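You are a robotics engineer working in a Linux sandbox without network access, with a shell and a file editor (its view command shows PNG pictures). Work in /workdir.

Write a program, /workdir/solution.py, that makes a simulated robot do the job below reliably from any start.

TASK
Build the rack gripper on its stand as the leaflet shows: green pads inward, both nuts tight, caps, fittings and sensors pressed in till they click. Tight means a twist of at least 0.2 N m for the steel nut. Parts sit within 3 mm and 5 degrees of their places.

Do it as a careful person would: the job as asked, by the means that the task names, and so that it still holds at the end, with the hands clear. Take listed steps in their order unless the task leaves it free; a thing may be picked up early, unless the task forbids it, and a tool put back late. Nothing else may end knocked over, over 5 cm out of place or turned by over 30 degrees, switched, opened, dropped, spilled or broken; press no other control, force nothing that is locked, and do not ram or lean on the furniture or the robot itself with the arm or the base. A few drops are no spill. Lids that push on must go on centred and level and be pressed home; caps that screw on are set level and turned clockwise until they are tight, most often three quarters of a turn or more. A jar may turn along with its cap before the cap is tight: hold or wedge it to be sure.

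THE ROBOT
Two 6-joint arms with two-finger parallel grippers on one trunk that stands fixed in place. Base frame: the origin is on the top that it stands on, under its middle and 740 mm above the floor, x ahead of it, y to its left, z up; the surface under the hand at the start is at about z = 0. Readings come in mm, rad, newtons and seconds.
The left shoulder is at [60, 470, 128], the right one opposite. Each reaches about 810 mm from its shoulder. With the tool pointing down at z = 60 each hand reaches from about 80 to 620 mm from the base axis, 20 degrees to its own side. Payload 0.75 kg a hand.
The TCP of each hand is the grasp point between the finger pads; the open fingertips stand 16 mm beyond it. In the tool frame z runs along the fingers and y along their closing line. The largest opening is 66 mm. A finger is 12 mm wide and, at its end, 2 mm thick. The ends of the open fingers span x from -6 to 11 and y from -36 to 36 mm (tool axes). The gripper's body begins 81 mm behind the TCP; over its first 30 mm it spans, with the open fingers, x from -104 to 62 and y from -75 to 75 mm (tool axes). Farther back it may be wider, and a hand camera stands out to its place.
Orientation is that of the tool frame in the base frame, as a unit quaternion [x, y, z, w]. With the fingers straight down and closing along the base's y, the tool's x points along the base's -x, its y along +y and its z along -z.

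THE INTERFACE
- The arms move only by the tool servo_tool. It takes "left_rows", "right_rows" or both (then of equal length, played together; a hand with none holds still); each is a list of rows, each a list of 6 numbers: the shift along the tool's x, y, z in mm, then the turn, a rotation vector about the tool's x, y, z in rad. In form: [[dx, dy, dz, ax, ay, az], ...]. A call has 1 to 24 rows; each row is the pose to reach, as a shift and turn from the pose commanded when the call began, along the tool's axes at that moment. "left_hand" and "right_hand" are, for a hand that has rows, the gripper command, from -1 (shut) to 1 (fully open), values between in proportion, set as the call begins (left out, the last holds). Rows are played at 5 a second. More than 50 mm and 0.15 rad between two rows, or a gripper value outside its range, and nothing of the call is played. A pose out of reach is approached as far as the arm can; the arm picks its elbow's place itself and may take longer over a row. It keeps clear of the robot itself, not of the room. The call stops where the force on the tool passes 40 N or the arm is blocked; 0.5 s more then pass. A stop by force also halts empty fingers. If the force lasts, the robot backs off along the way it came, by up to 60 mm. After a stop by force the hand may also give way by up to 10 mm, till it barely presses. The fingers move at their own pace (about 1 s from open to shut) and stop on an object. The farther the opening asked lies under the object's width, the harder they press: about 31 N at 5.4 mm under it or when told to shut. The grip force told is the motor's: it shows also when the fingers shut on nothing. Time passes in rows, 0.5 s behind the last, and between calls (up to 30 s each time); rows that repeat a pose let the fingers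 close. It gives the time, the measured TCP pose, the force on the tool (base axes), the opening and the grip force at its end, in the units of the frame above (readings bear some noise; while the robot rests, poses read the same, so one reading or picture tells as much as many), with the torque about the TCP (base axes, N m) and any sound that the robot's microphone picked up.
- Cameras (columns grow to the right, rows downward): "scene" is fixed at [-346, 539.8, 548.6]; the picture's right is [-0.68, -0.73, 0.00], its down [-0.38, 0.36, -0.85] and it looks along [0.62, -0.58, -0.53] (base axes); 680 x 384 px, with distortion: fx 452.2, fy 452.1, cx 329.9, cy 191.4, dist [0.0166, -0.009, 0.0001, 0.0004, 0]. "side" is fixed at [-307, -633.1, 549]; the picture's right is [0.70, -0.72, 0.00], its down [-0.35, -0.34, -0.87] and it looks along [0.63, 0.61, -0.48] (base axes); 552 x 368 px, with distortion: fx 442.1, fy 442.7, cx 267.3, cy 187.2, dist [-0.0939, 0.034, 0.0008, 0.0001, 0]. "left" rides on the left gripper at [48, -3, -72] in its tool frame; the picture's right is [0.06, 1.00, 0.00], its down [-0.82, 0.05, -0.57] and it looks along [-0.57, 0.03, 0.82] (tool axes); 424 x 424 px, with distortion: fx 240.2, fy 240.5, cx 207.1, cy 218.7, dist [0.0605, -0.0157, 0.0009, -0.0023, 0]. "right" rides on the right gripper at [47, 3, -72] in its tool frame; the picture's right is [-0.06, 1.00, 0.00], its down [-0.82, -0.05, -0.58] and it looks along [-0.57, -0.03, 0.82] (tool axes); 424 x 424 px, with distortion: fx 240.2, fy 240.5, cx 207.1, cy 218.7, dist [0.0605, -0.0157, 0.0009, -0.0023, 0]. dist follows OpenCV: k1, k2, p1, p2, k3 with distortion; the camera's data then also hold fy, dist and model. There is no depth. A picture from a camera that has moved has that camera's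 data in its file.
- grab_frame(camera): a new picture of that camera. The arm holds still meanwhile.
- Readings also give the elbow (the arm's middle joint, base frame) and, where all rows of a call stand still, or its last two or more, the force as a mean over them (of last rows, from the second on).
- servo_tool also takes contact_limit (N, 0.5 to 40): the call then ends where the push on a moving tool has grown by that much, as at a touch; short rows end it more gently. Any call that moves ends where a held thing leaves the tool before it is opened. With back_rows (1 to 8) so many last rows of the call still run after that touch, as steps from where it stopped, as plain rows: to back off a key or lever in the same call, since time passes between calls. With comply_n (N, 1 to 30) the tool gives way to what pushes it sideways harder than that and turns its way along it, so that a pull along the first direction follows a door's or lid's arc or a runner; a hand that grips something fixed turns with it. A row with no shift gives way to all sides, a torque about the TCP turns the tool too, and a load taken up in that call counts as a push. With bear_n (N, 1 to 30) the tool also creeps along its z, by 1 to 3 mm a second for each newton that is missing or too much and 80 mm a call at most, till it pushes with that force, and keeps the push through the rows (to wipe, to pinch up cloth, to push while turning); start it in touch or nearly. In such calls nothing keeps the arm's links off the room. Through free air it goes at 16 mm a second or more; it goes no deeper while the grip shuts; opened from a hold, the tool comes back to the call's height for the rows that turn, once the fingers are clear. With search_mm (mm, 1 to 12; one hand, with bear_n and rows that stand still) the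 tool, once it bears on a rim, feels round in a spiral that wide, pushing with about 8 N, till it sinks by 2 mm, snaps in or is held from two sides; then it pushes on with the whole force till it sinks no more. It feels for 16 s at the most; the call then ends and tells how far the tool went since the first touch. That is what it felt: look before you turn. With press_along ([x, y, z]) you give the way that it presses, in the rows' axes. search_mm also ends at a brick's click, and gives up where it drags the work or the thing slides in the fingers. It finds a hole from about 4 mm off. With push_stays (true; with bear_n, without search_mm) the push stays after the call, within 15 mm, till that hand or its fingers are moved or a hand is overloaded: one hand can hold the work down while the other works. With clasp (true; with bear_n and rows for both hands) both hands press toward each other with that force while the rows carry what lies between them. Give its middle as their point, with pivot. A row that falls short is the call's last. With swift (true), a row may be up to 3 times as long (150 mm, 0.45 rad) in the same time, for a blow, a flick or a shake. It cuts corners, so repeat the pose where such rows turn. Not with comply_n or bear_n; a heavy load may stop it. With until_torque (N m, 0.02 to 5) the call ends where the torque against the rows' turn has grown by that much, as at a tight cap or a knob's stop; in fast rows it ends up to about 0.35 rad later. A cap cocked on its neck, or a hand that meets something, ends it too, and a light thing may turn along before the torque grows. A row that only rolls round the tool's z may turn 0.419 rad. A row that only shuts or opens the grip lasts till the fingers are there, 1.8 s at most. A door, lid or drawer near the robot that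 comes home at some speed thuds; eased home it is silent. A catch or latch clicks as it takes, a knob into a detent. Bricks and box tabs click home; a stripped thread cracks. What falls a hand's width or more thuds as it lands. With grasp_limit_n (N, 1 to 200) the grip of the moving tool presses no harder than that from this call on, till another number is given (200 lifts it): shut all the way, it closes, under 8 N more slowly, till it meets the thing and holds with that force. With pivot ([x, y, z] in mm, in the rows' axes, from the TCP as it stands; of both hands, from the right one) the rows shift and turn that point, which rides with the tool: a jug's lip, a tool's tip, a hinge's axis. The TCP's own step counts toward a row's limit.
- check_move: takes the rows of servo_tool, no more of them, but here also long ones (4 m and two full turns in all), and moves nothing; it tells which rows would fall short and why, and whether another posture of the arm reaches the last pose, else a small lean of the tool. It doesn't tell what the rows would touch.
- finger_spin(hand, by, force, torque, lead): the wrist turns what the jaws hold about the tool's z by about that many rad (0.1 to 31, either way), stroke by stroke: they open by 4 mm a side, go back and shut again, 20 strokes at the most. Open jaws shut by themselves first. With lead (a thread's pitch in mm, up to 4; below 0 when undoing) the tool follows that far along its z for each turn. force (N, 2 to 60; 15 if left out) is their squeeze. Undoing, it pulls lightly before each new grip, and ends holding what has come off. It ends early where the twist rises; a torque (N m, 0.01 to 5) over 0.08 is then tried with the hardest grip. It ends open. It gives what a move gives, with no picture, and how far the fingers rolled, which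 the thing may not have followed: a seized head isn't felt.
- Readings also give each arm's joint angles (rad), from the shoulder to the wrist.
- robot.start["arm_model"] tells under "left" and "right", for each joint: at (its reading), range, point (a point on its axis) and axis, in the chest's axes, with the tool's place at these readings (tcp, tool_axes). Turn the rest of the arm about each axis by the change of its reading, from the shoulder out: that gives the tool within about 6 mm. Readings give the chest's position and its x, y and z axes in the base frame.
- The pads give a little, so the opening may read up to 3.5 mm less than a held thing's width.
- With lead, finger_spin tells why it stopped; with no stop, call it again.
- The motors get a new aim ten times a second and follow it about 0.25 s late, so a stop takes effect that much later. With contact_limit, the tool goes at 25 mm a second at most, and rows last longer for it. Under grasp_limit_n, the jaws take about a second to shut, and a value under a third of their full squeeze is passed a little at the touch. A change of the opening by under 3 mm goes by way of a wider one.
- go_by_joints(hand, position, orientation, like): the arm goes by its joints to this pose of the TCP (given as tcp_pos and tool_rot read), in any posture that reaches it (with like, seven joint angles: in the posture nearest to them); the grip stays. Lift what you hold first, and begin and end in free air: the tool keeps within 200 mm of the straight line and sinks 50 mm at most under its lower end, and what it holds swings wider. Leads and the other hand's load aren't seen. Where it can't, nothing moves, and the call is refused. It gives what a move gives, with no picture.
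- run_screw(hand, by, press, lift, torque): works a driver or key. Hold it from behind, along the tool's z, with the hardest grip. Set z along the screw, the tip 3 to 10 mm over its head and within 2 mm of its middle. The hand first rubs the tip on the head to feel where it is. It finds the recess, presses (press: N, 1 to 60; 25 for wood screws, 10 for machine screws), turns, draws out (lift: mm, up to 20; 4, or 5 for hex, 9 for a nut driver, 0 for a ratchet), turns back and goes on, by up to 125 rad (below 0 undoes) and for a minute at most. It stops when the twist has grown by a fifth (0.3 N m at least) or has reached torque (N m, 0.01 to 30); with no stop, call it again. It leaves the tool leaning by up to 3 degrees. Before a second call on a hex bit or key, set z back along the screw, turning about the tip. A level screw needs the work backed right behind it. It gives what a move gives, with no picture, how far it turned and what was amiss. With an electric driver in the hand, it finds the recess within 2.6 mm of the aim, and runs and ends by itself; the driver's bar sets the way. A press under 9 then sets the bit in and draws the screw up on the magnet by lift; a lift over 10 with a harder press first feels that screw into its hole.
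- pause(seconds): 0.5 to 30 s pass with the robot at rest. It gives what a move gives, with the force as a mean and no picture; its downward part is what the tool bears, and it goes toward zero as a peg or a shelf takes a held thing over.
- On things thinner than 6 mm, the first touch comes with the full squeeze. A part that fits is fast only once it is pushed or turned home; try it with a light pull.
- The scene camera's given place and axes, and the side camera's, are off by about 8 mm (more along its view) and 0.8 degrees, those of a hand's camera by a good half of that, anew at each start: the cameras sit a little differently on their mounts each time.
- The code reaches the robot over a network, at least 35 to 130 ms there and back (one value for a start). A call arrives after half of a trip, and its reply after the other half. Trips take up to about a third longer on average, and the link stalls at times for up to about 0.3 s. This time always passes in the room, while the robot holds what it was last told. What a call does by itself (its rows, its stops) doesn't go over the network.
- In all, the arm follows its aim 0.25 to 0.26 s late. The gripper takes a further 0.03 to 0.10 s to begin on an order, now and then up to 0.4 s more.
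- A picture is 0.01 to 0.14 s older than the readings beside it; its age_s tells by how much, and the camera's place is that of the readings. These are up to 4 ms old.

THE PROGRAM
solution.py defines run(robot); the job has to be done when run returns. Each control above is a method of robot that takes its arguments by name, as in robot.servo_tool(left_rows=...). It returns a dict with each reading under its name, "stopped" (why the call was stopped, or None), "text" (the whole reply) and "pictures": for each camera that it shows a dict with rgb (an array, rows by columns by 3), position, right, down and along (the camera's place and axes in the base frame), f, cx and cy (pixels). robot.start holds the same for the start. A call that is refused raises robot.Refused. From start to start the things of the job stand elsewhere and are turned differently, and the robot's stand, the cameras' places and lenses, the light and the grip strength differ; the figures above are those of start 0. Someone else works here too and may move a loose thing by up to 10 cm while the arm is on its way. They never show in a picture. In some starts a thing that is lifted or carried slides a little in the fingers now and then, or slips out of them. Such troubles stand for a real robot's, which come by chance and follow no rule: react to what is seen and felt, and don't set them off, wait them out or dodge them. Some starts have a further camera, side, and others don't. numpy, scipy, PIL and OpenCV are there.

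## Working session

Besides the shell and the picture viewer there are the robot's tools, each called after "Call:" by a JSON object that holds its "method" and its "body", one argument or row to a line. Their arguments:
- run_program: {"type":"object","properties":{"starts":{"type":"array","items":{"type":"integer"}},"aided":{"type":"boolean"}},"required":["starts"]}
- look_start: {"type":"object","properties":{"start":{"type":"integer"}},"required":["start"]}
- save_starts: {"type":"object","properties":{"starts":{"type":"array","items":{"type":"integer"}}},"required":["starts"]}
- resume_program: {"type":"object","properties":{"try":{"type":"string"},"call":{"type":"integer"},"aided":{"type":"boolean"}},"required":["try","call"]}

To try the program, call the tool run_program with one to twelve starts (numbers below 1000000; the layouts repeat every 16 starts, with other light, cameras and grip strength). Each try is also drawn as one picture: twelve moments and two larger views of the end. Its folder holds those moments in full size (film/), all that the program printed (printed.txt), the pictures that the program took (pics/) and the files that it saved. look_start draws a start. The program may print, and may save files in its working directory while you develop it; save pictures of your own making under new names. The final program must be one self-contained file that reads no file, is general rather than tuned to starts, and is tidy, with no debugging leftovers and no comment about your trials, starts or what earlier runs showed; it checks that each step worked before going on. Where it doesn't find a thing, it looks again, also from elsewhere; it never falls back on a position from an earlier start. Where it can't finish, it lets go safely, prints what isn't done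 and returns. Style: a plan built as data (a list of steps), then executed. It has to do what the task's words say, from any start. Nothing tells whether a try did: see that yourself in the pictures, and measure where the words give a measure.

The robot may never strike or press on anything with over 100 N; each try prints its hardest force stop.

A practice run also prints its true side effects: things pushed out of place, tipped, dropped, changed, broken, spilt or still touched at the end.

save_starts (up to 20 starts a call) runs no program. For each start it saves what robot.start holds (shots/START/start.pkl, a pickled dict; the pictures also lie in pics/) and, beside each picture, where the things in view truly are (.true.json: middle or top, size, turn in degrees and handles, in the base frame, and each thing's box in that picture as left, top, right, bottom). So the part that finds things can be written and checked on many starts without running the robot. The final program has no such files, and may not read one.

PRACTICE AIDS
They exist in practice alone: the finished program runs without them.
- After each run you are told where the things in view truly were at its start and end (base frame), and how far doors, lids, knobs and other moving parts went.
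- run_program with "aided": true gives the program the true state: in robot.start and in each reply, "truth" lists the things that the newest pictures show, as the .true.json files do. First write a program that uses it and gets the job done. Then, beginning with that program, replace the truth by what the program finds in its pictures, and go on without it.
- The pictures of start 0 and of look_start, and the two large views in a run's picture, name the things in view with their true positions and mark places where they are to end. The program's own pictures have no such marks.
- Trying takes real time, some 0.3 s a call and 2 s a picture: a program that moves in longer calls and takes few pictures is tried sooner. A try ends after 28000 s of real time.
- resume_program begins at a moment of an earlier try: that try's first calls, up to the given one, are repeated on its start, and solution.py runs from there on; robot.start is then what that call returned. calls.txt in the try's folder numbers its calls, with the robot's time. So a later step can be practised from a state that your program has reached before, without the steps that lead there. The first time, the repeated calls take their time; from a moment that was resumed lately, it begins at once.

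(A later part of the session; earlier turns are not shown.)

```bash
cd /workdir; cat dev/env.py dev/xlib2.py dev/x2.py dev/c1.py dev/c2.py dev/f2.py dev/ident.py dev/i3.py; cat v/m.py v/lm.py v/geo.py; python3 v/tab.py
```

```text
import os, pickle, time, json, glob, sys
os.environ.setdefault('OPENBLAS_NUM_THREADS','1')
for _f in ('core','shape','view'): exec(open(f'/workdir/dev/{_f}.py').read())
np.set_printoptions(precision=2,suppress=True,linewidth=170)
def campose(p):
    R=np.array([p['right'],p['down'],p['along']],float).T; u,s,vt=np.linalg.svd(R); return pose(p['position'],u@vt)
def roughmask(v,side,g=8):
    m=np.zeros(v.free.shape,np.uint8)
    a={'left':[[(128,165),(132,200),(30,424),(0,424),(0,200)],[(283,172),(279,206),(360,424),(424,424),(424,216)]],
       'right':[[(120,160),(125,192),(25,424),(0,424),(0,198)],[(290,152),(286,194),(375,424),(424,424),(424,200)]]}[side]
    for q in a: cv2.fillPoly(m,[np.array(q)],1)
    v.free&=cv2.dilate(m,np.ones((2*g+1,2*g+1),np.uint8))==0
def draw(v,items,sc=2,flip=True):
    a=cv2.resize(np.clip(v.rgb,0,255).astype(np.uint8)[:,:,::-1],None,fx=sc,fy=sc,interpolation=cv2.INTER_CUBIC)
    for k,it in enumerate(items):
        _,uv,n=v.edges(*it)
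        for u in uv: cv2.circle(a,tuple(np.round((u+0.5)*sc-0.5).astype(int)),1 if sc>=2 else 0,[(0,255,0),(255,0,255),(0,255,255),(0,0,255),(255,255,0)][k%5],-1)
    return np.ascontiguousarray(a[::-1,::-1]) if flip else a
def grid(ims,out,cols=3,labels=None):
    H=max(a.shape[0] for a in ims);W=max(a.shape[1] for a in ims); rows=(len(ims)+cols-1)//cols
    M=np.zeros((H*rows,W*cols,3),np.uint8)
    for i,a in enumerate(ims):
        a=np.ascontiguousarray(a)
        if labels is not None: cv2.putText(a,str(labels[i]),(3,14),0,0.5,(0,255,255),1)
        M[i//cols*H:i//cols*H+a.shape[0],i%cols*W:i%cols*W+a.shape[1]]=a
    cv2.imwrite(out,M)
import pickle, time
np.set_printoptions(precision=2, suppress=True, linewidth=170)
DOWN = np.diag([-1., 1., -1.])
def ry(a): return turn([0, a, 0])
def rz(a): return turn([0, 0, a])
class Arm:
    def __init__(s, robot, side):
        s.r = robot; s.side = side; s.sg = -1 if side == 'left' else 1
        s.S = np.array([60, -470 * s.sg, 128.]); s.take(robot.start); s.cmd = s.T.copy()
    def take(s, rep):
        s.rep = rep
        s.T = pose(rep[s.side + '_tcp_pos'], Rotation.from_quat(rep[s.side + '_tool_rot']).as_matrix())
        s.F = np.array(rep[s.side + '_ft_force']); s.M = np.array(rep[s.side + '_ft_torque']); s.w = rep[s.side + '_grip_width']
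        s.q = np.array(rep[s.side + '_joint angles'])[[0, 1, 3, 4, 5, 6]] * [s.sg, 1, 1, s.sg, 1, s.sg]
    def fk(s, q):
        return pose(s.S, rz(q[0]) @ ry(q[1])) @ pose((60, 0, 300), ry(q[2])) @ pose((0, 0, 300), rz(q[3]) @ ry(q[4])) @ pose((0, 0, 199.8), rz(q[5]))
    def ik(s, T):
        w = T[:3, 3] - 199.8 * T[:3, 2] - s.S; d = norm(w); L1 = np.hypot(60, 300)
        if d > 603: return None
        q1 = np.arctan2(w[1], w[0]); a = np.arctan2(np.hypot(w[0], w[1]), w[2])
        up = a - np.arccos((L1 ** 2 + d * d - 300 ** 2) / (2 * L1 * d)); fo = a + np.arccos((300 ** 2 + d * d - L1 ** 2) / (600 * d))
        M = (rz(q1) @ ry(fo)).T @ T[:3, :3]; q2 = up - np.arctan2(60, 300)
        return np.array([q1, q2, fo - q2, np.arctan2(M[1, 2], M[0, 2]), np.arccos(M[2, 2]), np.arctan2(M[2, 1], -M[2, 0])])
    def play(s, poses, grip=None, **kw):
        for k in range(0, len(poses), 24):
            ch = poses[k:k + 24]
            a = {s.side + '_rows': [[float(x) for x in difference(s.cmd, T)] for T in ch]}
            if grip is not None: a[s.side + '_hand'] = grip
            rep = s.r.servo_tool(**a, **kw); s.take(rep); s.cmd = ch[-1]
            if rep['stopped'] or 'out of reach' in rep['text']:
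                print('STOP', rep['stopped'], rep['text'][-500:]); s.cmd = s.T.copy(); break
        return rep
    def line(s, T, step=45, astep=0.14, hold=0, **kw):
        d = difference(s.cmd, T); n = int(max(1, np.ceil(norm(d[:3]) / step), np.ceil(norm(d[3:]) / astep)))
        return s.play([nudge(s.cmd, d * min(1, (i + 1) / n)) for i in range(n + hold)], **kw)
    def joint(s, T, hold=0, **kw):
        q0, q1 = s.ik(s.cmd), s.ik(T)
        P = [s.fk(q0 + (q1 - q0) * t) for t in np.linspace(0, 1, 41)]
        D = np.array([difference(a, b) for a, b in zip(P, P[1:])])
        c = np.r_[0, np.cumsum(np.maximum(np.linalg.norm(D[:, :3], axis=1) / 45, np.linalg.norm(D[:, 3:], axis=1) / 0.14))]
        n = max(1, int(np.ceil(c[-1]))); ts = np.interp(np.arange(1, n + 1) / n * c[-1], c, np.linspace(0, 1, 41))
        return s.play([s.fk(q0 + (q1 - q0) * t) for t in ts] + [T] * hold, **kw)
LOG = []
def note(arm, tag, pic=None):
    LOG.append(dict(tag=tag, side=arm.side, pic=pic, rep={k: v for k, v in arm.rep.items() if k != 'pictures'}, cmd=arm.cmd.copy(), T=arm.T.copy(), q=arm.q.copy(), qc=arm.ik(arm.cmd), F=arm.F, M=arm.M))
def shot(robot, arm, tag=''):
    note(arm, tag, robot.grab_frame(camera=arm.side)['pictures'][arm.side])
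def save(name='log.pkl'): pickle.dump(LOG, open(name, 'wb'))
def tool(p, yaw=0, tilt=0): return pose(p, about('z', yaw) @ about('y', -tilt) @ DOWN)
def run(robot):
    t0 = time.time(); print('began', t0)
    L = Arm(robot, 'left'); Rr = Arm(robot, 'right')
    rng = np.random.default_rng(1)
    park = {'left': tool([230, 400, 250], -20), 'right': tool([230, -400, 250], 20)}
    Rr.joint(park['right'])
    for arm in (L, Rr):
        ps = []
        while len(ps) < 34:
            p = np.array([rng.uniform(130, 470), rng.uniform(-90, 330) * -arm.sg if arm is Rr else rng.uniform(-60, 380), rng.uniform(130, 260)])
            if p[0] > 400 and p[1] > -230: continue
            to = np.array([320, 40]) - p[:2]
            if norm(to) < 40: yaw = rng.uniform(-120, 120)
            else: yaw = np.degrees(np.arctan2(to[1], to[0])) + rng.uniform(-15, 15)
            el = np.degrees(np.arctan2(norm(to) + 48, p[2] + 72))
            tilt = rng.choice([0, np.clip(el - 20, -25, 25), -15])
            if el - tilt > 48: continue
            T = tool(p, yaw, tilt); q = arm.ik(T)
            if q is None or abs(q[5]) > 2.8 or q[2] < 0.45 or q[4] > 2.1 or q[4] < 0.4 or q[1] > 1.15: continue
            ps.append((q[5], T))
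        ps.sort(key=lambda a: a[0]); ps = ps[::2] + ps[1::2][::-1]
        for _, T in ps:
            arm.joint(T, hold=1); shot(robot, arm, 'cal')
        arm.joint(park[arm.side])
    print('cal done', time.time() - t0)
    arm = L
    arm.joint(tool([310, 60, 130], -40), hold=2)
    q0 = arm.ik(arm.cmd)
    for j, st in enumerate([.003, .004, .005, .008, .008, .008]):
        for k in [1, 2, 3, 4, 5, 6, 5, 4, 3, 2, 1, 0, -1, -2, -3, 0]:
            q = q0.copy(); q[j] += k * st
            arm.play([arm.fk(q)]); note(arm, f'step{j}')
            if k in (6, -3, 3): shot(robot, arm, f'pic{j}')
    for k in range(4):
        arm.take(robot.pause(seconds=2)); note(arm, 'pause')
    for g in (0.5, 0, -0.5, -1):
        arm.play([arm.cmd], grip=g); shot(robot, arm, 'grip'); Rr.play([Rr.cmd], grip=g); shot(robot, Rr, 'grip')
    save(); print('ended', time.time() - t0, arm.rep['time'])
exec(open('/workdir/dev/env.py').read())
STAND=Shape([slab(200,120,0,10),slab(80,46,10,30)]+[rod(6,30,75,k*28) for k in(-1,1)],step=4)
W=upright(316,37,0,90)
for st in (0,16,32):
    log=pickle.load(open(f'/workdir/runs/006_start{st}/log.pkl','rb')); out=[]; t0=time.time(); ims=[]
    for e in log:
        if e['pic'] is None or e['tag']=='grip': continue
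        v=View(e['pic']); roughmask(v,e['side']); C=campose(e['pic']); G=inverse(C)@W
        hyp=[]
        for y in(-6,-3,0,3,6):
            for s in(.96,1,1.04):
                T=G@upright(0,0,0,y); T[:3,3]*=s; hyp.append(v.slide(STAND,T,30))
        hyp.sort(key=lambda a:-a[0])
        m=max((v.match(STAND,G,spread(20,6),start=h[1],reaches=(10,4,2,2)) for h in hyp[:3]),key=lambda m:m.score)
        out.append(dict(e,pic=None,C=C,frame=m.frame,info=m.information,score=m.score,count=m.count))
        if len(out)%6==0: ims.append(draw(v,[(STAND,m.frame)],1))
    print(st,(time.time()-t0)/len(out),np.array([o['score'] for o in out]))
    pickle.dump(out,open(f'/workdir/v/cal{st}.pkl','wb')); grid(ims[:12],f'/workdir/v/a{st}.png',4)
exec(open('/workdir/dev/env.py').read()); exec(open('/workdir/dev/xlib2.py').read())
from scipy.optimize import least_squares
class R: start=pickle.load(open('/workdir/shots/0/start.pkl','rb'))
A={s:Arm(R,s) for s in('left','right')}
MOUNT={s:inverse(A[s].T)@campose(R.start['pictures'][s]) for s in A}
def feats(name,e,q):
    if name=='off': return np.eye(6)
    if name=='grav':
        F=np.zeros((6,3)); F[1,0]=np.sin(q[1]+.2)+0.7*np.sin(q[1]+q[2]); F[2,1]=np.sin(q[1]+q[2]); F[4,2]=np.sin(q[1]+q[2]+q[4]); return F
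    if name=='back': return np.diag(e['dir'])
    if name=='gain': return np.diag(q-[0,0.2,1.4,0,1.5,0])
    if name=='sin': return np.c_[np.diag(np.sin(q)),np.diag(np.cos(q))]
    if name=='sin2': return np.c_[np.diag(np.sin(2*q)),np.diag(np.cos(2*q))]
def solve(es,side,names,base=False,verbose=True):
    a=A[side]; qs=[a.ik(e['T']) for e in es]; Fs=[np.hstack([feats(n,e,q) for n in names]) for e,q in zip(es,qs)]; n=Fs[0].shape[1]
    Ls=[np.linalg.cholesky(np.linalg.inv(np.linalg.inv(e['info'])+np.diag([.1**2]*3+[.0005**2]*3))).T for e in es]
    def cam(x,i): return a.fk(qs[i]+Fs[i]@x[12:])@nudge(MOUNT[side],x[:6])
    def res(x,raw=False):
        W=nudge(upright(316,37,0,90),x[6:12]); r=[]
        for i,e in enumerate(es):
            d=difference(e['frame'],inverse(cam(x,i))@W); r.append(d if raw else Ls[i]@d)
        if raw: return np.array(r)
        return np.r_[np.concatenate(r),x[:3]/4,x[3:6]/.01,x[6:12]/([30,30,10,.02,.02,.1] if base else [30,30,.01,1e-5,1e-5,.1]),x[12:]/.05]
    sol=least_squares(res,np.zeros(12+n),x_scale='jac',loss='soft_l1'); x=sol.x; r=res(x,True); rr=res(x)[:6*len(es)]
    print(side,names,base,'chi',np.sqrt((rr**2).mean()).round(2),'sd',r[:,:3].std(0),np.degrees(r[:,3:].std(0)))
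    if verbose: print('    mount',x[:3],np.degrees(x[3:6]),'stand',x[6:9],np.degrees(x[9:12]),'\n    q',np.degrees(x[12:]))
    return x,r
if __name__=='__main__':
  for st in (0,16,32):
    D=pickle.load(open(f'/workdir/v/cal{st}.pkl','rb')); print('start',st)
    for side in A:
        es=[e for e in D if e['side']==side and e['tag']=='cal']
        for p,e in zip(es,es[1:]): e['dir']=np.tanh((e['qc']-p['qc'])/.02)
        es=es[1:]
        print('  meas sd',np.median([np.sqrt(np.diag(np.linalg.inv(e['info']))) for e in es],axis=0)*[1,1,1,57,57,57])
        solve(es,side,['off']); solve(es,side,['off'],True); solve(es,side,['off','grav'],verbose=False); solve(es,side,['off','grav','back'],True); solve(es,side,['off','grav','back','sin'],True,False)
exec(open('/workdir/dev/env.py').read()); exec(open('/workdir/dev/xlib2.py').read())
from scipy.optimize import least_squares
class R: start=pickle.load(open('/workdir/shots/0/start.pkl','rb'))
A={s:Arm(R,s) for s in('left','right')}
MOUNT={s:inverse(A[s].T)@campose(R.start['pictures'][s]) for s in A}
BA={(0,'left'):([0.4,-1.96,-2.92],[.13,.6,.2]),(0,'right'):([.84,2.63,4.92],[-.02,-.47,-.32]),(16,'left'):([6.41,2.86,-3.3],[-.3,.53,.11]),(16,'right'):([.15,-1.12,-.6],[-.08,.05,.03]),(32,'left'):([-1.15,-4.37,-2.23],[.29,-.1,-.15]),(32,'right'):([.1,3.25,1.42],[-.36,-.32,-.23])}
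M0={k:nudge(MOUNT[k[1]],np.r_[v[0],np.radians(v[1])]) for k,v in BA.items()}
data=[]
for st in (0,16,32):
    log=pickle.load(open(f'/workdir/runs/006_start{st}/log.pkl','rb'))
    for s in A:
        es=[e for e in log if e['side']==s and e['tag']=='cal'][:3]+[e for e in log if e['side']==s and e['tag']=='grip']
        data+=[((st,s),e['rep'][s+'_grip_width'],View(e['pic'])) for e in es]
v=data[0][2]; M=M0[16,'left']
def tri(obs):
    def f(p): return np.concatenate([v.pixels(carry(inverse(M),[p[0],k*(w/2+p[1]),p[2]]))-uv for k,w,uv in obs])
    s=least_squares(f,[0,0,0.]); return s.x,np.abs(s.fun).max()
P={}
for n,o in dict(A=[(-1,66,(111,158.5)),(1,66,(274.5,167.5)),(-1,33,(152.5,160.5)),(1,33,(235,165)),(-1,17,(172.5,161.5)),(1,17,(215,164))],
  B=[(-1,66,(115.5,180)),(1,66,(270,188.5)),(-1,33,(155,181.5)),(1,33,(232,186.5)),(-1,17,(174,183.5)),(1,17,(213.5,185))],
  F=[(-1,66,(93,194)),(1,66,(288.5,204)),(-1,33,(139.5,197)),(1,33,(243.5,202)),(-1,17,(162.5,197.5)),(1,17,(221.5,201))],
  G=[(1,66,(354.5,399)),(-1,33,(70.5,395.5)),(1,33,(284,398.5)),(-1,17,(107.5,395.5)),(1,17,(249,397.5))],
  C=[(1,66,(333,388)),(-1,66,(18,388)),(-1,33,(91,388)),(1,33,(273,390)),(-1,17,(122,388)),(1,17,(242.5,390))],
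  D=[(-1,17,(33,202)),(1,17,(331,215.5)),(-1,0,(83,203)),(1,0,(287,213))],
  neck=[(-1,17,(109,216)),(1,17,(260,222)),(-1,33,(64,214)),(1,33,(300,223)),(1,66,(385,228))],
  hump=[(-1,17,(84,207)),(1,17,(280,216)),(-1,0,(145,211)),(1,0,(218,214))],
  humpend=[(1,0,(338,213))],
  root=[(-1,17,(39,315)),(1,17,(304,321)),(-1,0,(119,316)),(1,0,(228,320)),(1,33,(366,323))],
  ).items(): P[n],r=tri(o); print(n,P[n],round(r,1))
# segments refined on edges
seg=np.array([[P['A'],P['B']],[P['B'],P['C']],[P['F'],P['G']],[P['A']+[0,1.5,0],[22,14,-25]]])
def pts(seg,w):
    t=[np.linspace(.15,.85,6),np.linspace(.03,.95,24),np.linspace(.1,.9,12),np.linspace(.05,.7,14)]
    p=np.concatenate([s[0]+tt[:,None]*(s[1]-s[0]) for s,tt in zip(seg,t)]); d=np.concatenate([np.tile((s[1]-s[0])/norm(s[1]-s[0]),(len(tt),1)) for s,tt in zip(seg,t)])
    p=p+[0,w/2,0]; return np.r_[p,p*[1,-1,1]],np.r_[d,d*[1,-1,1]]
f=lambda x:np.array([ (lambda a,b,q:np.cross(np.r_[b-a,0],np.r_[q-a,0])[2]/norm(b-a))(*v.pixels(carry(inverse(M),np.array([seg[3,0],[x[0],x[1],-25]])*[1,k,1]+[0,k*w/2,0])),np.array(q)) for k,w,q in [(-1,17,(33,202)),(1,17,(331,215.5)),(-1,0,(83,203)),(1,0,(287,213)),(1,66,(404,215)),(-1,66,(10,177))]])
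s=least_squares(f,[22,14]); print(s.x,s.fun); seg[3,1,:2]=s.x
keys=list(M0); Ms=dict(M0)
for reach in (5,3,2,2,1.5):
    obs=[]
    for k,w,vv in data:
        p,d=pts(seg,w); I=inverse(Ms[k]); uv=vv.pixels(carry(I,p)); t=vv.pixels(carry(I,p+.1*d))-uv; n=t[:,::-1]*[-1,1]/np.linalg.norm(t,axis=1)[:,None]
        o,s=vv.candidates(uv,n,reach,1); obs.append((uv+o*n,n,s[:,0]*vv.shows(uv)*(w>5)))
    def res(x):
        sg=seg+x[:24].reshape(4,2,3); r=[x[:24]*0.05]
        for j,k in enumerate(keys): r.append(difference(M0[k],nudge(Ms[k],x[24+6*j:][:6]))/([1]*3+[.003]*3))
        for (k,w,vv),(q,n,s) in zip(data,obs):
            j=keys.index(k); p,_=pts(sg,w); r.append(((vv.pixels(carry(inverse(nudge(Ms[k],x[24+6*j:][:6])),p))-q)*n).sum(1)*s)
        return np.concatenate(r)
    s=least_squares(res,np.zeros(24+36),loss='soft_l1',f_scale=.4,x_scale='jac',max_nfev=8); seg=seg+s.x[:24].reshape(4,2,3)
    for j,k in enumerate(keys): Ms[k]=nudge(Ms[k],s.x[24+6*j:][:6])
print(np.median(np.abs(s.fun[s.fun!=0]))); print(seg)
for k in keys: d=difference(M0[k],Ms[k]); print(k,d[:3],np.degrees(d[3:]),Ms[k][:3,3])
for s in A: print(s,MOUNT[s])
exec(open('/workdir/dev/core.py').read()); exec(open('/workdir/dev/shape.py').read())
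import pickle
from scipy.optimize import least_squares
def campose(p):
    R=np.array([p['right'],p['down'],p['along']],float).T; u,s,vt=np.linalg.svd(R); return pose(p['position'],u@vt)
class Img:
    def __init__(s,p):
        s.K=np.array([[p['f'],0,p['cx']],[0,p['fy'],p['cy']],[0,0,1.]]); h,w=p['rgb'].shape[:2]
        mx,my=cv2.initUndistortRectifyMap(s.K,np.array(p['dist']),None,s.K,(w,h),cv2.CV_32FC1)
        s.im=cv2.remap(p['rgb'].astype(np.float32),mx,my,cv2.INTER_CUBIC,borderMode=cv2.BORDER_REPLICATE)
        s.ok=((mx>1)&(my>1)&(mx<w-2)&(my<h-2)); s.T=campose(p); s.sm=cv2.GaussianBlur(s.im,(0,0),0.6)
    def px(s,X): return X[:,:2]/X[:,2:]*[s.K[0,0],s.K[1,1]]+s.K[:2,2]
    def mask(s,side):
        m=np.zeros(s.ok.shape,np.uint8)
        a={'left':[[(128,165),(132,200),(30,424),(0,424),(0,200)],[(283,172),(279,206),(360,424),(424,424),(424,216)]],
           'right':[[(120,160),(125,192),(25,424),(0,424),(0,198)],[(290,152),(286,194),(375,424),(424,424),(424,200)]]}[side]
        for q in a: cv2.fillPoly(m,[np.array(q)],1)
        s.ok&=m==0
    def vis(s,shape,T):
        eye=inverse(T)[:3,3]; P,Tn=shape.outline(eye); X=carry(T,P); uv=s.px(X); t=s.px(X+0.1*Tn@T[:3,:3].T)-uv
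        L=np.linalg.norm(t,axis=1); n=np.c_[-t[:,1],t[:,0]]/L[:,None]
        i=np.clip(np.round(uv).astype(int),0,[s.ok.shape[1]-1,s.ok.shape[0]-1])
        v=~shape.hides(P,eye)&s.ok[i[:,1],i[:,0]]&(X[:,2]>10)&(L*X[:,2]/s.K[0,0]>0.025)
        return np.nonzero(v)[0],uv[v],n[v]
    def prof(s,uv,n,r):
        d=np.arange(-r-1,r+1.01,0.5); t=np.c_[n[:,1],-n[:,0]]
        pr=0
        for k in(-1,0,1):
            q=(uv[:,None]+k*t[:,None]+d[None,:,None]*n[:,None]).astype(np.float32)
            pr=pr+cv2.remap(s.sm,q[...,0],q[...,1],cv2.INTER_LINEAR,borderMode=cv2.BORDER_REPLICATE)/3
        return d[1:-1],np.linalg.norm(pr[:,2:]-pr[:,:-2],axis=2)
    def find(s,uv,n,r):
        d,g=s.prof(uv,n,r); m=g[:,1:-1]; pk=(m>=g[:,:-2])&(m>g[:,2:])&(m>3)
        sc=pk*m/(m+10)*np.exp(-0.5*(d[1:-1]/(0.6*r))**2); j=sc.argmax(1); i=np.arange(len(j))
        a,b,c=g[i,j],g[i,j+1],g[i,j+2]; off=d[j+1]+0.5*0.5*(a-c)/(a-2*b+c-1e-9)
        w=pk[i,j]*b/(b+10); return np.where(w>0,off,0),w
    def coarse(s,shape,T,R=30,yaws=(0,),scales=(1,)):
        g=cv2.GaussianBlur(s.im,(0,0),1.0); gx=cv2.Sobel(g,cv2.CV_32F,1,0)/8; gy=cv2.Sobel(g,cv2.CV_32F,0,1)/8
        M=[]; mag=np.sqrt((gx**2+gy**2).sum(2))+1e-3
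        for k in range(12):
            a=np.pi*k/12; r=np.linalg.norm(gx*np.cos(a)+gy*np.sin(a),axis=2); M.append(cv2.GaussianBlur(r/(r+5)*(r/mag)**6*s.ok,(0,0),1.0))
        M=np.pad(np.array(M),((0,0),(R,R),(R,R))); best=(-1,)
        for y in yaws:
          for sc in scales:
            T1=T@upright(0,0,0,y); T1[:3,3]*=sc; _,uv,n=s.vis(shape,T1); k=np.round(np.arctan2(n[:,1],n[:,0])*12/np.pi).astype(int)%12; uv=np.round(uv).astype(int)
            S=sum(M[kk,v:v+2*R+1,u:u+2*R+1] for kk,(u,v) in zip(k,uv))/len(k)
            j=np.unravel_index(S.argmax(),S.shape)
            if S.max()>best[0]: best=(S.max(),T1,np.array([j[1]-R,j[0]-R]))
        _,T1,d=best; c=carry(T1,(shape.low+shape.high)/2); c2=c+np.r_[d/s.K[0,0]*c[2],0]
        rv=np.cross(c/norm(c),c2/norm(c2)); return pose((0,0,0),turn(rv))@T1,best[0]
    def draw(s,items,sc=3):
        a=cv2.resize(np.clip(s.im,0,255).astype(np.uint8)[:,:,::-1],None,fx=sc,fy=sc,interpolation=cv2.INTER_CUBIC)
        for shape,T in items:
            _,uv,n=s.vis(shape,T)
            for u in uv: cv2.circle(a,tuple(np.round((u+0.5)*sc-0.5).astype(int)),1,(0,255,0) if True else 0,-1)
        return a
def identify(build,dims,free,imgs,Ts,ranges=(6,4,3,2,1.5,1.5,1.5),prior=None,step=1.5,rotprior=0.05):
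    dims=dict(dims); Ts=[T.copy() for T in Ts]; T0=[T.copy() for T in Ts]; d0=dict(dims)
    for r in ranges:
        base=Shape(*build(dims),step=step); obs=[]
        for im,T in zip(imgs,Ts):
            i,uv,n=im.vis(base,T); off,w=im.find(uv,n,r); obs.append((i,uv+off[:,None]*n,n,w))
        def res(x):
            d=dict(dims); d.update({k:dims[k]+x[j] for j,k in enumerate(free)}); sh=Shape(*build(d),step=step,like=base); out=[]
            for j,(im,T,(i,q,n,w)) in enumerate(zip(imgs,Ts,obs)):
                T1=nudge(T,x[len(free)+6*j:][:6]); P,_=sh.outline(inverse(T1)[:3,3]); out.append(((im.px(carry(T1,P[i]))-q)*n).sum(1)*np.sqrt(w))
                out.append(difference(T0[j],T1)[3:]/rotprior*0.3)
            out.append([0.1*(d[k]-d0[k]) for k in free])
            return np.concatenate(out)
        sol=least_squares(res,np.zeros(len(free)+6*len(Ts)),loss='cauchy',f_scale=0.15*r+0.1,max_nfev=6,x_scale='jac')
        for j,k in enumerate(free): dims[k]+=sol.x[j]
        Ts=[nudge(T,sol.x[len(free)+6*j:][:6]) for j,T in enumerate(Ts)]
    print('med res',np.median(np.abs(sol.fun[sol.fun!=0])).round(3),{k:round(float(dims[k]),2) for k in free})
    return dims,Ts
def sheet(imgs,shape,Ts,out,sc=3,cols=2,pad=12):
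    ims=[]
    for im,T in zip(imgs,Ts):
        a=im.draw([(shape,T)],sc); _,uv,_=im.vis(shape,T); lo=np.maximum(uv.min(0)-pad,0).astype(int)*sc; hi=(uv.max(0)+pad).astype(int)*sc
        ims.append(a[lo[1]:hi[1],lo[0]:hi[0]][::-1,::-1])
    H=max(a.shape[0] for a in ims);W=max(a.shape[1] for a in ims); rows=(len(ims)+cols-1)//cols
    M=np.zeros((H*rows,W*cols,3),np.uint8)
    for i,a in enumerate(ims): M[i//cols*H:i//cols*H+a.shape[0],i%cols*W:i%cols*W+a.shape[1]]=a
    cv2.imwrite(out,M)
def load(log,idx):
    out=[]
    for i in idx:
        im=Img(log[i]['pic']); im.mask(log[i]['side']); out.append(im)
    return out
exec(open('/workdir/dev/ident.py').read())
log=pickle.load(open('/workdir/runs/005_start0/log.pkl','rb'))
def rep(imgs,Ts):
    for im,T in zip(imgs,Ts): W=im.T@T; print('   ',W[:3,3].round(1),yaw_of(W).round(1),W[:3,2].round(3))
# jaw frame: +x towards the block's end, origin at bounding box middle
def jaw(d):
    s=[box(d['b0'],58.5,-d['W'],d['W'],0,d['H']),box(-58.5,d['b0'],d['W']-d['rw'],d['W'],0,d['rh']),slab(d['pw'],d['pw'],d['H'],d['ph'],d['px'],d['py']),rod(d['pd'],d['ph'],d['top'],d['px'],d['py'])]
    s+=[box(d['t0']+k*np.pi-d['tw']/2,d['t0']+k*np.pi+d['tw']/2,d['W']-d['rw']-d['td'],d['W']-d['rw'],0,d['th']) for k in range(13)]
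    return s,[]
dims=dict(b0=22.5,W=18.5,H=22,rw=9.5,rh=10,pw=10,ph=32,px=33,py=0,pd=6,top=41,t0=-45,tw=1.4,td=2,th=9)
imgs=load(log,[32,33,34,35,36,37]); sh=Shape(*jaw(dims))
Ts=[im.coarse(sh,inverse(im.T)@upright(527,-286,0,154),yaws=(-6,-4,-2,0,2,4,6),scales=(.92,.96,1,1.04,1.08))[0] for im in imgs]
rep(imgs,Ts)
dims,Ts=identify(jaw,dims,[k for k in dims if k not in('t0','tw','td','th')],imgs,Ts,step=2.5,ranges=(8,6,4,3,2,1.5),rotprior=0.02); rep(imgs,Ts)
sheet(imgs,Shape(*jaw(dims),step=1.5),Ts,'/workdir/v/a.png',3,3)
def fin(d):
    return [box(-20.5,20.5,-d['W'],d['W'],0,d['fh']),box(d['u'],20.5,-d['W'],d['W'],d['fh'],d['t0']),box(d['tx'],20.5,-d['W'],d['W'],d['t0'],79),box(d['px'],d['u'],-d['pw'],d['pw'],d['p0'],d['p1'])],[slab(d['hw'],d['hw'],0,d['fh'],d['hx'])]
dims=dict(W=12,fh=10,u=12.5,t0=75,tx=4.5,px=8.5,pw=11,p0=45,p1=75,hw=11,hx=-8.5)
imgs=load(log,[22,23,24,25,26,27,28]); sh=Shape(*fin(dims))
Ts=[im.coarse(sh,inverse(im.T)@upright(286,-163,0,125),yaws=(-6,-4,-2,0,2,4,6),scales=(.92,.96,1,1.04,1.08))[0] for im in imgs]
rep(imgs,Ts)
dims,Ts=identify(fin,dims,list(dims),imgs,Ts,step=2,ranges=(8,6,4,3,2,1.5),rotprior=0.02); rep(imgs,Ts)
sheet(imgs,Shape(*fin(dims),step=1.5),Ts,'/workdir/v/b.png',3,4)
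import sys, cv2, numpy as np, glob, os
# usage: m.py out scale cols flip files...
out, sc, cols, flip = sys.argv[1], float(sys.argv[2]), int(sys.argv[3]), int(sys.argv[4])
ims=[]
for f in sys.argv[5:]:
    a=cv2.imread(f)
    if flip and a.shape[0]==a.shape[1]: a=a[::-1,::-1]
    a=cv2.resize(a,None,fx=sc,fy=sc,interpolation=cv2.INTER_CUBIC if sc>=1 else cv2.INTER_AREA)
    cv2.putText(a,os.path.basename(f)[:-4],(3,14),0,0.5,(0,255,255),1)
    ims.append(a)
H=max(a.shape[0] for a in ims);W=max(a.shape[1] for a in ims)
rows=(len(ims)+cols-1)//cols
M=np.zeros((H*rows,W*cols,3),np.uint8)
for i,a in enumerate(ims): M[i//cols*H:i//cols*H+a.shape[0],i%cols*W:i%cols*W+a.shape[1]]=a
cv2.imwrite(out,M)
import sys, cv2, numpy as np, pickle
# lm.py log out scale cols crop(x0,y0,x1,y1|-) idx...
log=pickle.load(open(sys.argv[1],'rb')); out=sys.argv[2]; sc=float(sys.argv[3]); cols=int(sys.argv[4]); crop=sys.argv[5]
ims=[]
for i in map(int,sys.argv[6:]):
    a=log[i]['pic']['rgb'][:,:,::-1]
    if crop!='-':
        x0,y0,x1,y1=map(int,crop.split(',')); a=a[y0:y1,x0:x1]
    a=np.ascontiguousarray(a[::-1,::-1])
    a=cv2.resize(a,None,fx=sc,fy=sc,interpolation=cv2.INTER_CUBIC if sc>=1 else cv2.INTER_AREA)
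    cv2.putText(a,f"{i} {log[i]['tag']}",(3,14),0,0.5,(0,255,255),1); ims.append(a)
H=max(a.shape[0] for a in ims);W=max(a.shape[1] for a in ims)
rows=(len(ims)+cols-1)//cols
M=np.zeros((H*rows,W*cols,3),np.uint8)
for i,a in enumerate(ims): M[i//cols*H:i//cols*H+a.shape[0],i%cols*W:i%cols*W+a.shape[1]]=a
cv2.imwrite(out,M)
import numpy as np, cv2, pickle, json
def K(p): return np.array([[p['f'],0,p['cx']],[0,p.get('fy',p['f']),p['cy']],[0,0,1.]])
def Rc(p): return np.array([p['right'],p['down'],p['along']],float).T
def rays(p,uv):
    uv=np.asarray(uv,float).reshape(-1,1,2)
    n=cv2.undistortPoints(uv,K(p),np.array(p.get('dist',np.zeros(5)),float)).reshape(-1,2)
    return np.c_[n,np.ones(len(n))]@Rc(p).T
def onz(p,uv,z=0):
    d=rays(p,uv); o=np.array(p['position'],float)
    return o+d*((z-o[2])/d[:,2])[:,None]
def proj(p,X):
    X=(np.asarray(X,float).reshape(-1,3)-np.array(p['position']))@Rc(p)
    uv,_=cv2.projectPoints(X,np.zeros(3),np.zeros(3),K(p),np.array(p.get('dist',np.zeros(5)),float))
    return uv.reshape(-1,2)
def tri(obs):
    A=np.zeros((3,3));b=np.zeros(3)
    for p,uv in obs:
        d=rays(p,uv)[0]; d/=np.linalg.norm(d); M=np.eye(3)-np.outer(d,d); A+=M; b+=M@np.array(p['position'])
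    return np.linalg.solve(A,b)
def start(i): return pickle.load(open(f'/workdir/shots/{i}/start.pkl','rb'))
0 16
   fitting 118,107,63; fitting 310,-267,-112; pinion 415,123,45; cap 127,-114,-100; cap 443,17,-137; cover 449,315,-9; finger 286,-163,125; finger 413,-223,84; housing 148,258,-8; sensor 136,-38,119; sensor 398,-329,-81; nut 182,-135,-54; nut 263,-384,-147; jaw 52,-212,-155; jaw 527,-286,154; plate 326,291,90
1 16
   fitting 387,-281,0; fitting 430,54,41; pinion 539,-247,172; cap 428,-284,-141; cap 458,0,82; cover 389,223,-45; finger 105,-277,-139; finger 445,-158,89; housing 140,273,130; sensor 303,-414,-31; sensor 415,-94,58; nut 98,-40,60; nut 437,-428,15; jaw 176,41,-73; jaw 230,-183,-104; plate 302,368,-97
2 16
   fitting 426,-146,148; fitting 483,-258,-172; pinion 294,-299,29; cap 71,-173,54; cap 214,-402,59; cover 147,150,168; finger 421,-94,146; finger 504,-366,45; housing 339,365,-94; sensor 344,-305,145; sensor 384,-357,-100; nut 347,-429,-141; nut 619,-238,83; jaw 198,-138,82; jaw 280,-170,-74; plate 474,345,-64
3 16
   fitting 230,-236,152; fitting 487,-181,-8; pinion 80,-139,50; cap 254,31,-148; cap 296,121,-91; cover 422,343,-73; finger 344,-486,-3; finger 455,-349,-163; housing 273,263,56; sensor 307,-381,99; sensor 508,6,27; nut 160,-336,-165; nut 384,-362,124; jaw 218,-92,-58; jaw 324,-217,-105; plate 452,205,47
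4 16
   fitting 395,199,-30; fitting 553,-346,-30; pinion 421,-182,99; cap 184,-9,-97; cap 413,-288,-3; cover 311,202,-146; finger 425,-19,93; finger 449,-354,1; housing 108,278,70; sensor 411,-129,-173; sensor 481,-297,-114; nut 137,-348,136; nut 273,-437,45; jaw 170,-214,27; jaw 296,-249,-94; plate 431,164,-92
5 16
   fitting 181,43,-50; fitting 290,-120,-34; pinion 165,-51,-13; cap 234,-111,95; cap 256,-316,-123; cover 420,228,-134; finger 377,-386,94; finger 542,-176,-73; housing 259,330,-78; sensor 306,-255,-12; sensor 411,-240,-11; nut 146,-288,109; nut 620,-187,-159; jaw 110,-76,90; jaw 488,-334,147; plate 438,96,-94
6 16
   fitting 67,39,-126; fitting 363,22,-160; pinion 166,9,96; cap 368,-53,-115; cap 406,-195,123; cover 289,364,-80; finger 229,-387,89; finger 234,-267,86; housing 37,307,98; sensor 453,-253,19; sensor 568,-257,83; nut 123,-229,98; nut 134,-344,87; jaw 231,-146,-99; jaw 336,-311,90; plate 374,110,91
7 16
   fitting 396,-393,176; fitting 495,-36,-79; pinion 270,-156,-77; cap 261,-218,-9; cap 676,-279,55; cover 398,318,174; finger 343,-179,-94; finger 458,-431,-101; housing 233,186,91; sensor 139,-208,87; sensor 477,-129,71; nut 299,-278,-49; nut 506,-342,-73; jaw 263,-391,111; jaw 570,-263,159; plate 378,239,-170
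8 16
   fitting 116,-213,-28; fitting 477,61,61; pinion 337,-251,167; cap 516,66,-155; cap 672,-326,-60; cover 490,299,-9; finger 168,-112,-169; finger 511,-489,167; housing 169,254,-35; sensor 529,-300,-93; sensor 605,-319,46; nut 168,-330,-57; nut 267,-233,8; jaw 180,27,90; jaw 395,-456,39; plate 405,176,-119
9 16
   fitting 412,86,175; fitting 436,-103,157; pinion 311,-101,108; cap 200,-282,-26; cap 276,186,94; cover 392,368,92; finger 190,-84,113; finger 407,-360,71; housing 122,249,-46; sensor 365,-291,-11; sensor 428,-203,23; nut 162,-380,-152; nut 267,-116,50; jaw 107,-221,38; jaw 233,-372,104; plate 359,252,-77
10 16
   fitting 98,-140,-3; fitting 414,-199,6; pinion 481,-213,26; cap 366,10,95; cap 459,-310,133; cover 272,391,148; finger 135,-203,-102; finger 233,-150,9; housing 35,160,152; sensor 314,-275,144; sensor 358,110,-69; nut 43,-281,-1; nut 456,-264,-43; jaw -13,-99,169; jaw 320,-416,-172; plate 230,243,137
11 16
   fitting 118,-239,-129; fitting 430,-79,-107; pinion 174,-52,23; cap 201,165,14; cap 285,-145,-60; cover 419,343,44; finger 421,-15,21; finger 431,127,0; housing 200,293,-171; sensor 271,-221,-153; sensor 408,-327,172; nut 207,-327,125; nut 214,2,-96; jaw 492,-382,-44; jaw 592,-264,158; plate 430,229,-133
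12 16
   fitting 353,-211,136; fitting 456,102,123; pinion 601,-342,166; cap 248,-76,-138; cap 310,-154,155; cover 446,160,5; finger 277,-341,91; finger 483,-320,-87; housing 152,208,126; sensor 278,-117,70; sensor 481,-16,-148; nut 307,-413,156; nut 512,-152,72; jaw 78,-286,47; jaw 210,-219,49; plate 345,173,-81
13 16
   fitting 264,-108,112; fitting 478,-17,103; pinion 302,-321,-62; cap 405,-432,106; cap 422,-311,22; cover 475,-30,-82; finger 488,-334,-136; finger 520,-262,151; housing 280,212,144; sensor 177,-150,17; sensor 518,-440,161; nut 133,-308,-53; nut 220,-304,-78; jaw 286,-230,75; jaw 313,-464,156; plate 353,353,177
14 16
   fitting 273,-151,-158; fitting 338,-390,-179; pinion 113,-58,169; cap 402,-55,54; cap 527,-249,-176; cover 365,421,134; finger 367,-297,48; finger 430,-177,68; housing 156,287,33; sensor 408,-363,22; sensor 483,-204,155; nut 46,-330,-7; nut 444,-261,-10; jaw 44,-120,-81; jaw 256,-240,-38; plate 415,220,23
15 16
   fitting 87,-334,139; fitting 536,-301,2; pinion 174,-260,-48; cap 470,-103,66; cap 594,-352,109; cover 399,156,-161; finger 452,-340,29; finger 617,-394,178; housing 165,300,-171; sensor 258,-334,-16; sensor 307,149,-155; nut 236,-176,-86; nut 396,-406,-2; jaw 49,-125,76; jaw 340,-197,-97; plate 123,31,79
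{'centre', 'name', 'size', 'yaw', 'tilt', 'box', 'foot_top_z'}
```

View /workdir/start0/pics/000_scene.png

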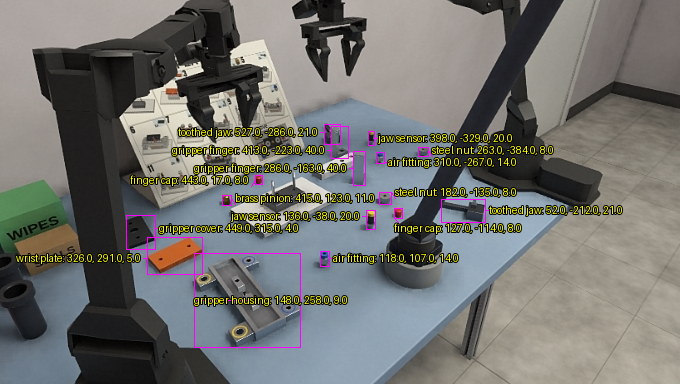

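```bash
cd /workdir; python3 v/m.py v/a.png 2 2 1 runs/004_start0/pics/021_right.png runs/004_start0/pics/010_right.png runs/004_start0/pics/003_right.png runs/003_start0/pics/017_left.png; cat shots/0/pics/*scene.true.json | head -c 3000; ls runs/004_start0/pics runs/003_start0/pics
```

```text
{"time_s": 0.0, "things": [{"name": "wrist plate", "centre": [326.0, 291.0, 5.0], "size": [84.0, 50.0, 10.0], "yaw": 90.0, "tilt": 0, "foot_top_z": [0.0, 10.0], "box": [147, 237, 202, 274]}, {"name": "gripper housing", "centre": [148.0, 258.0, 9.0], "size": [180.0, 110.0, 18.0], "yaw": -8.0, "tilt": 0, "foot_top_z": [0.0, 18.0], "box": [194, 253, 300, 347]}, {"name": "brass pinion", "centre": [415.0, 123.0, 11.0], "size": [14.0, 14.0, 21.0], "yaw": 45.0, "tilt": 0, "foot_top_z": [0.0, 21.0], "box": [222, 195, 231, 205]}, {"name": "gripper cover", "centre": [449.0, 315.0, 4.0], "size": [92.0, 52.0, 8.0], "yaw": -9.0, "tilt": 0, "foot_top_z": [0.0, 8.0], "box": [126, 215, 155, 249]}, {"name": "toothed jaw", "centre": [52.0, -212.0, 21.0], "size": [117.0, 37.0, 41.0], "yaw": -155.0, "tilt": 0, "foot_top_z": [0.0, 41.0], "box": [441, 199, 485, 222]}, {"name": "gripper finger", "centre": [413.0, -223.0, 40.0], "size": [41.0, 24.0, 79.0], "yaw": 84.0, "tilt": 0, "foot_top_z": [0.0, 79.0], "box": [331, 126, 348, 158]}, {"name": "toothed jaw", "centre": [527.0, -286.0, 21.0], "size": [117.0, 37.0, 41.0], "yaw": 154.0, "tilt": 0, "foot_top_z": [0.0, 41.0], "box": [324, 124, 340, 144]}, {"name": "gripper finger", "centre": [286.0, -163.0, 40.0], "size": [41.0, 24.0, 79.0], "yaw": 125.0, "tilt": 0, "foot_top_z": [0.0, 79.0], "box": [353, 151, 365, 185]}, {"name": "steel nut", "centre": [263.0, -384.0, 8.0], "size": [27.0, 27.0, 16.0], "yaw": -147.0, "tilt": 0, "foot_top_z": [0.0, 16.0], "box":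 [418, 147, 428, 156]}, {"name": "finger cap", "centre": [443.0, 17.0, 8.0], "size": [16.0, 16.0, 16.0], "yaw": -137.0, "tilt": 0, "foot_top_z": [0.0, 16.0], "box": [255, 175, 262, 184]}, {"name": "air fitting", "centre": [118.0, 107.0, 14.0], "size": [17.0, 17.0, 28.0], "yaw": 63.0, "tilt": 0, "foot_top_z": [0.0, 28.0], "box": [320, 251, 329, 266]}, {"name": "jaw sensor", "centre": [136.0, -38.0, 20.0], "size": [17.0, 17.0, 40.0], "yaw": 119.0, "tilt": 0, "foot_top_z": [0.0, 40.0], "box": [366, 210, 375, 229]}, {"name": "steel nut", "centre": [182.0, -135.0, 8.0], "size": [27.0, 27.0, 16.0], "yaw": -54.0, "tilt": 0, "foot_top_z": [0.0, 16.0], "box": [379, 192, 391, 204]}, {"name": "finger cap", "centre": [127.0, -114.0, 8.0], "size": [16.0, 16.0, 16.0], "yaw": -100.0, "tilt": 0, "foot_top_z": [0.0, 16.0], "box": [394, 208, 402, 218]}, {"name": "air fitting", "centre": [310.0, -267.0, 14.0], "size": [17.0, 17.0, 28.0], "yaw": -112.0, "tilt": 0, "foot_top_z": [0.0, 28.0], "box": [376, 152, 384, 163]}, {"name": "jaw sensor", "centre": [398.0, -329.0, 20.0], "size": [17.0, 17.0, 40.0], "yaw": -81.0, "tilt": 0, "foot_top_z": [0.0, 40.0], "box": [368, 131, 374, 145]}]}runs/003_start0/pics:
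000_left.json
000_left.png
000_right.json
000_right.png
000_scene.json
000_scene.png
000_side.json
000_side.png
003_left.json
003_left.png
006_left.json
006_left.png
008_left.json
008_left.png
010_left.json
010_left.png
012_left.json
012_left.png
014_left.json
014_left.png
017_left.json
017_left.png
019_left.json
019_left.png
021_left.json
021_left.png
023_left.json
023_left.png
026_left.json
026_left.png
028_left.json
028_left.png
030_left.json
030_left.png
032_left.json
032_left.png
035_left.json
035_left.png
036_scene.json
036_scene.png

runs/004_start0/pics:
000_left.json
000_left.png
000_right.json
000_right.png
000_scene.json
000_scene.png
000_side.json
000_side.png
003_right.json
003_right.png
006_right.json
006_right.png
008_right.json
008_right.png
010_right.json
010_right.png
012_right.json
012_right.png
015_right.json
015_right.png
017_right.json
017_right.png
019_right.json
019_right.png
021_right.json
021_right.png
```

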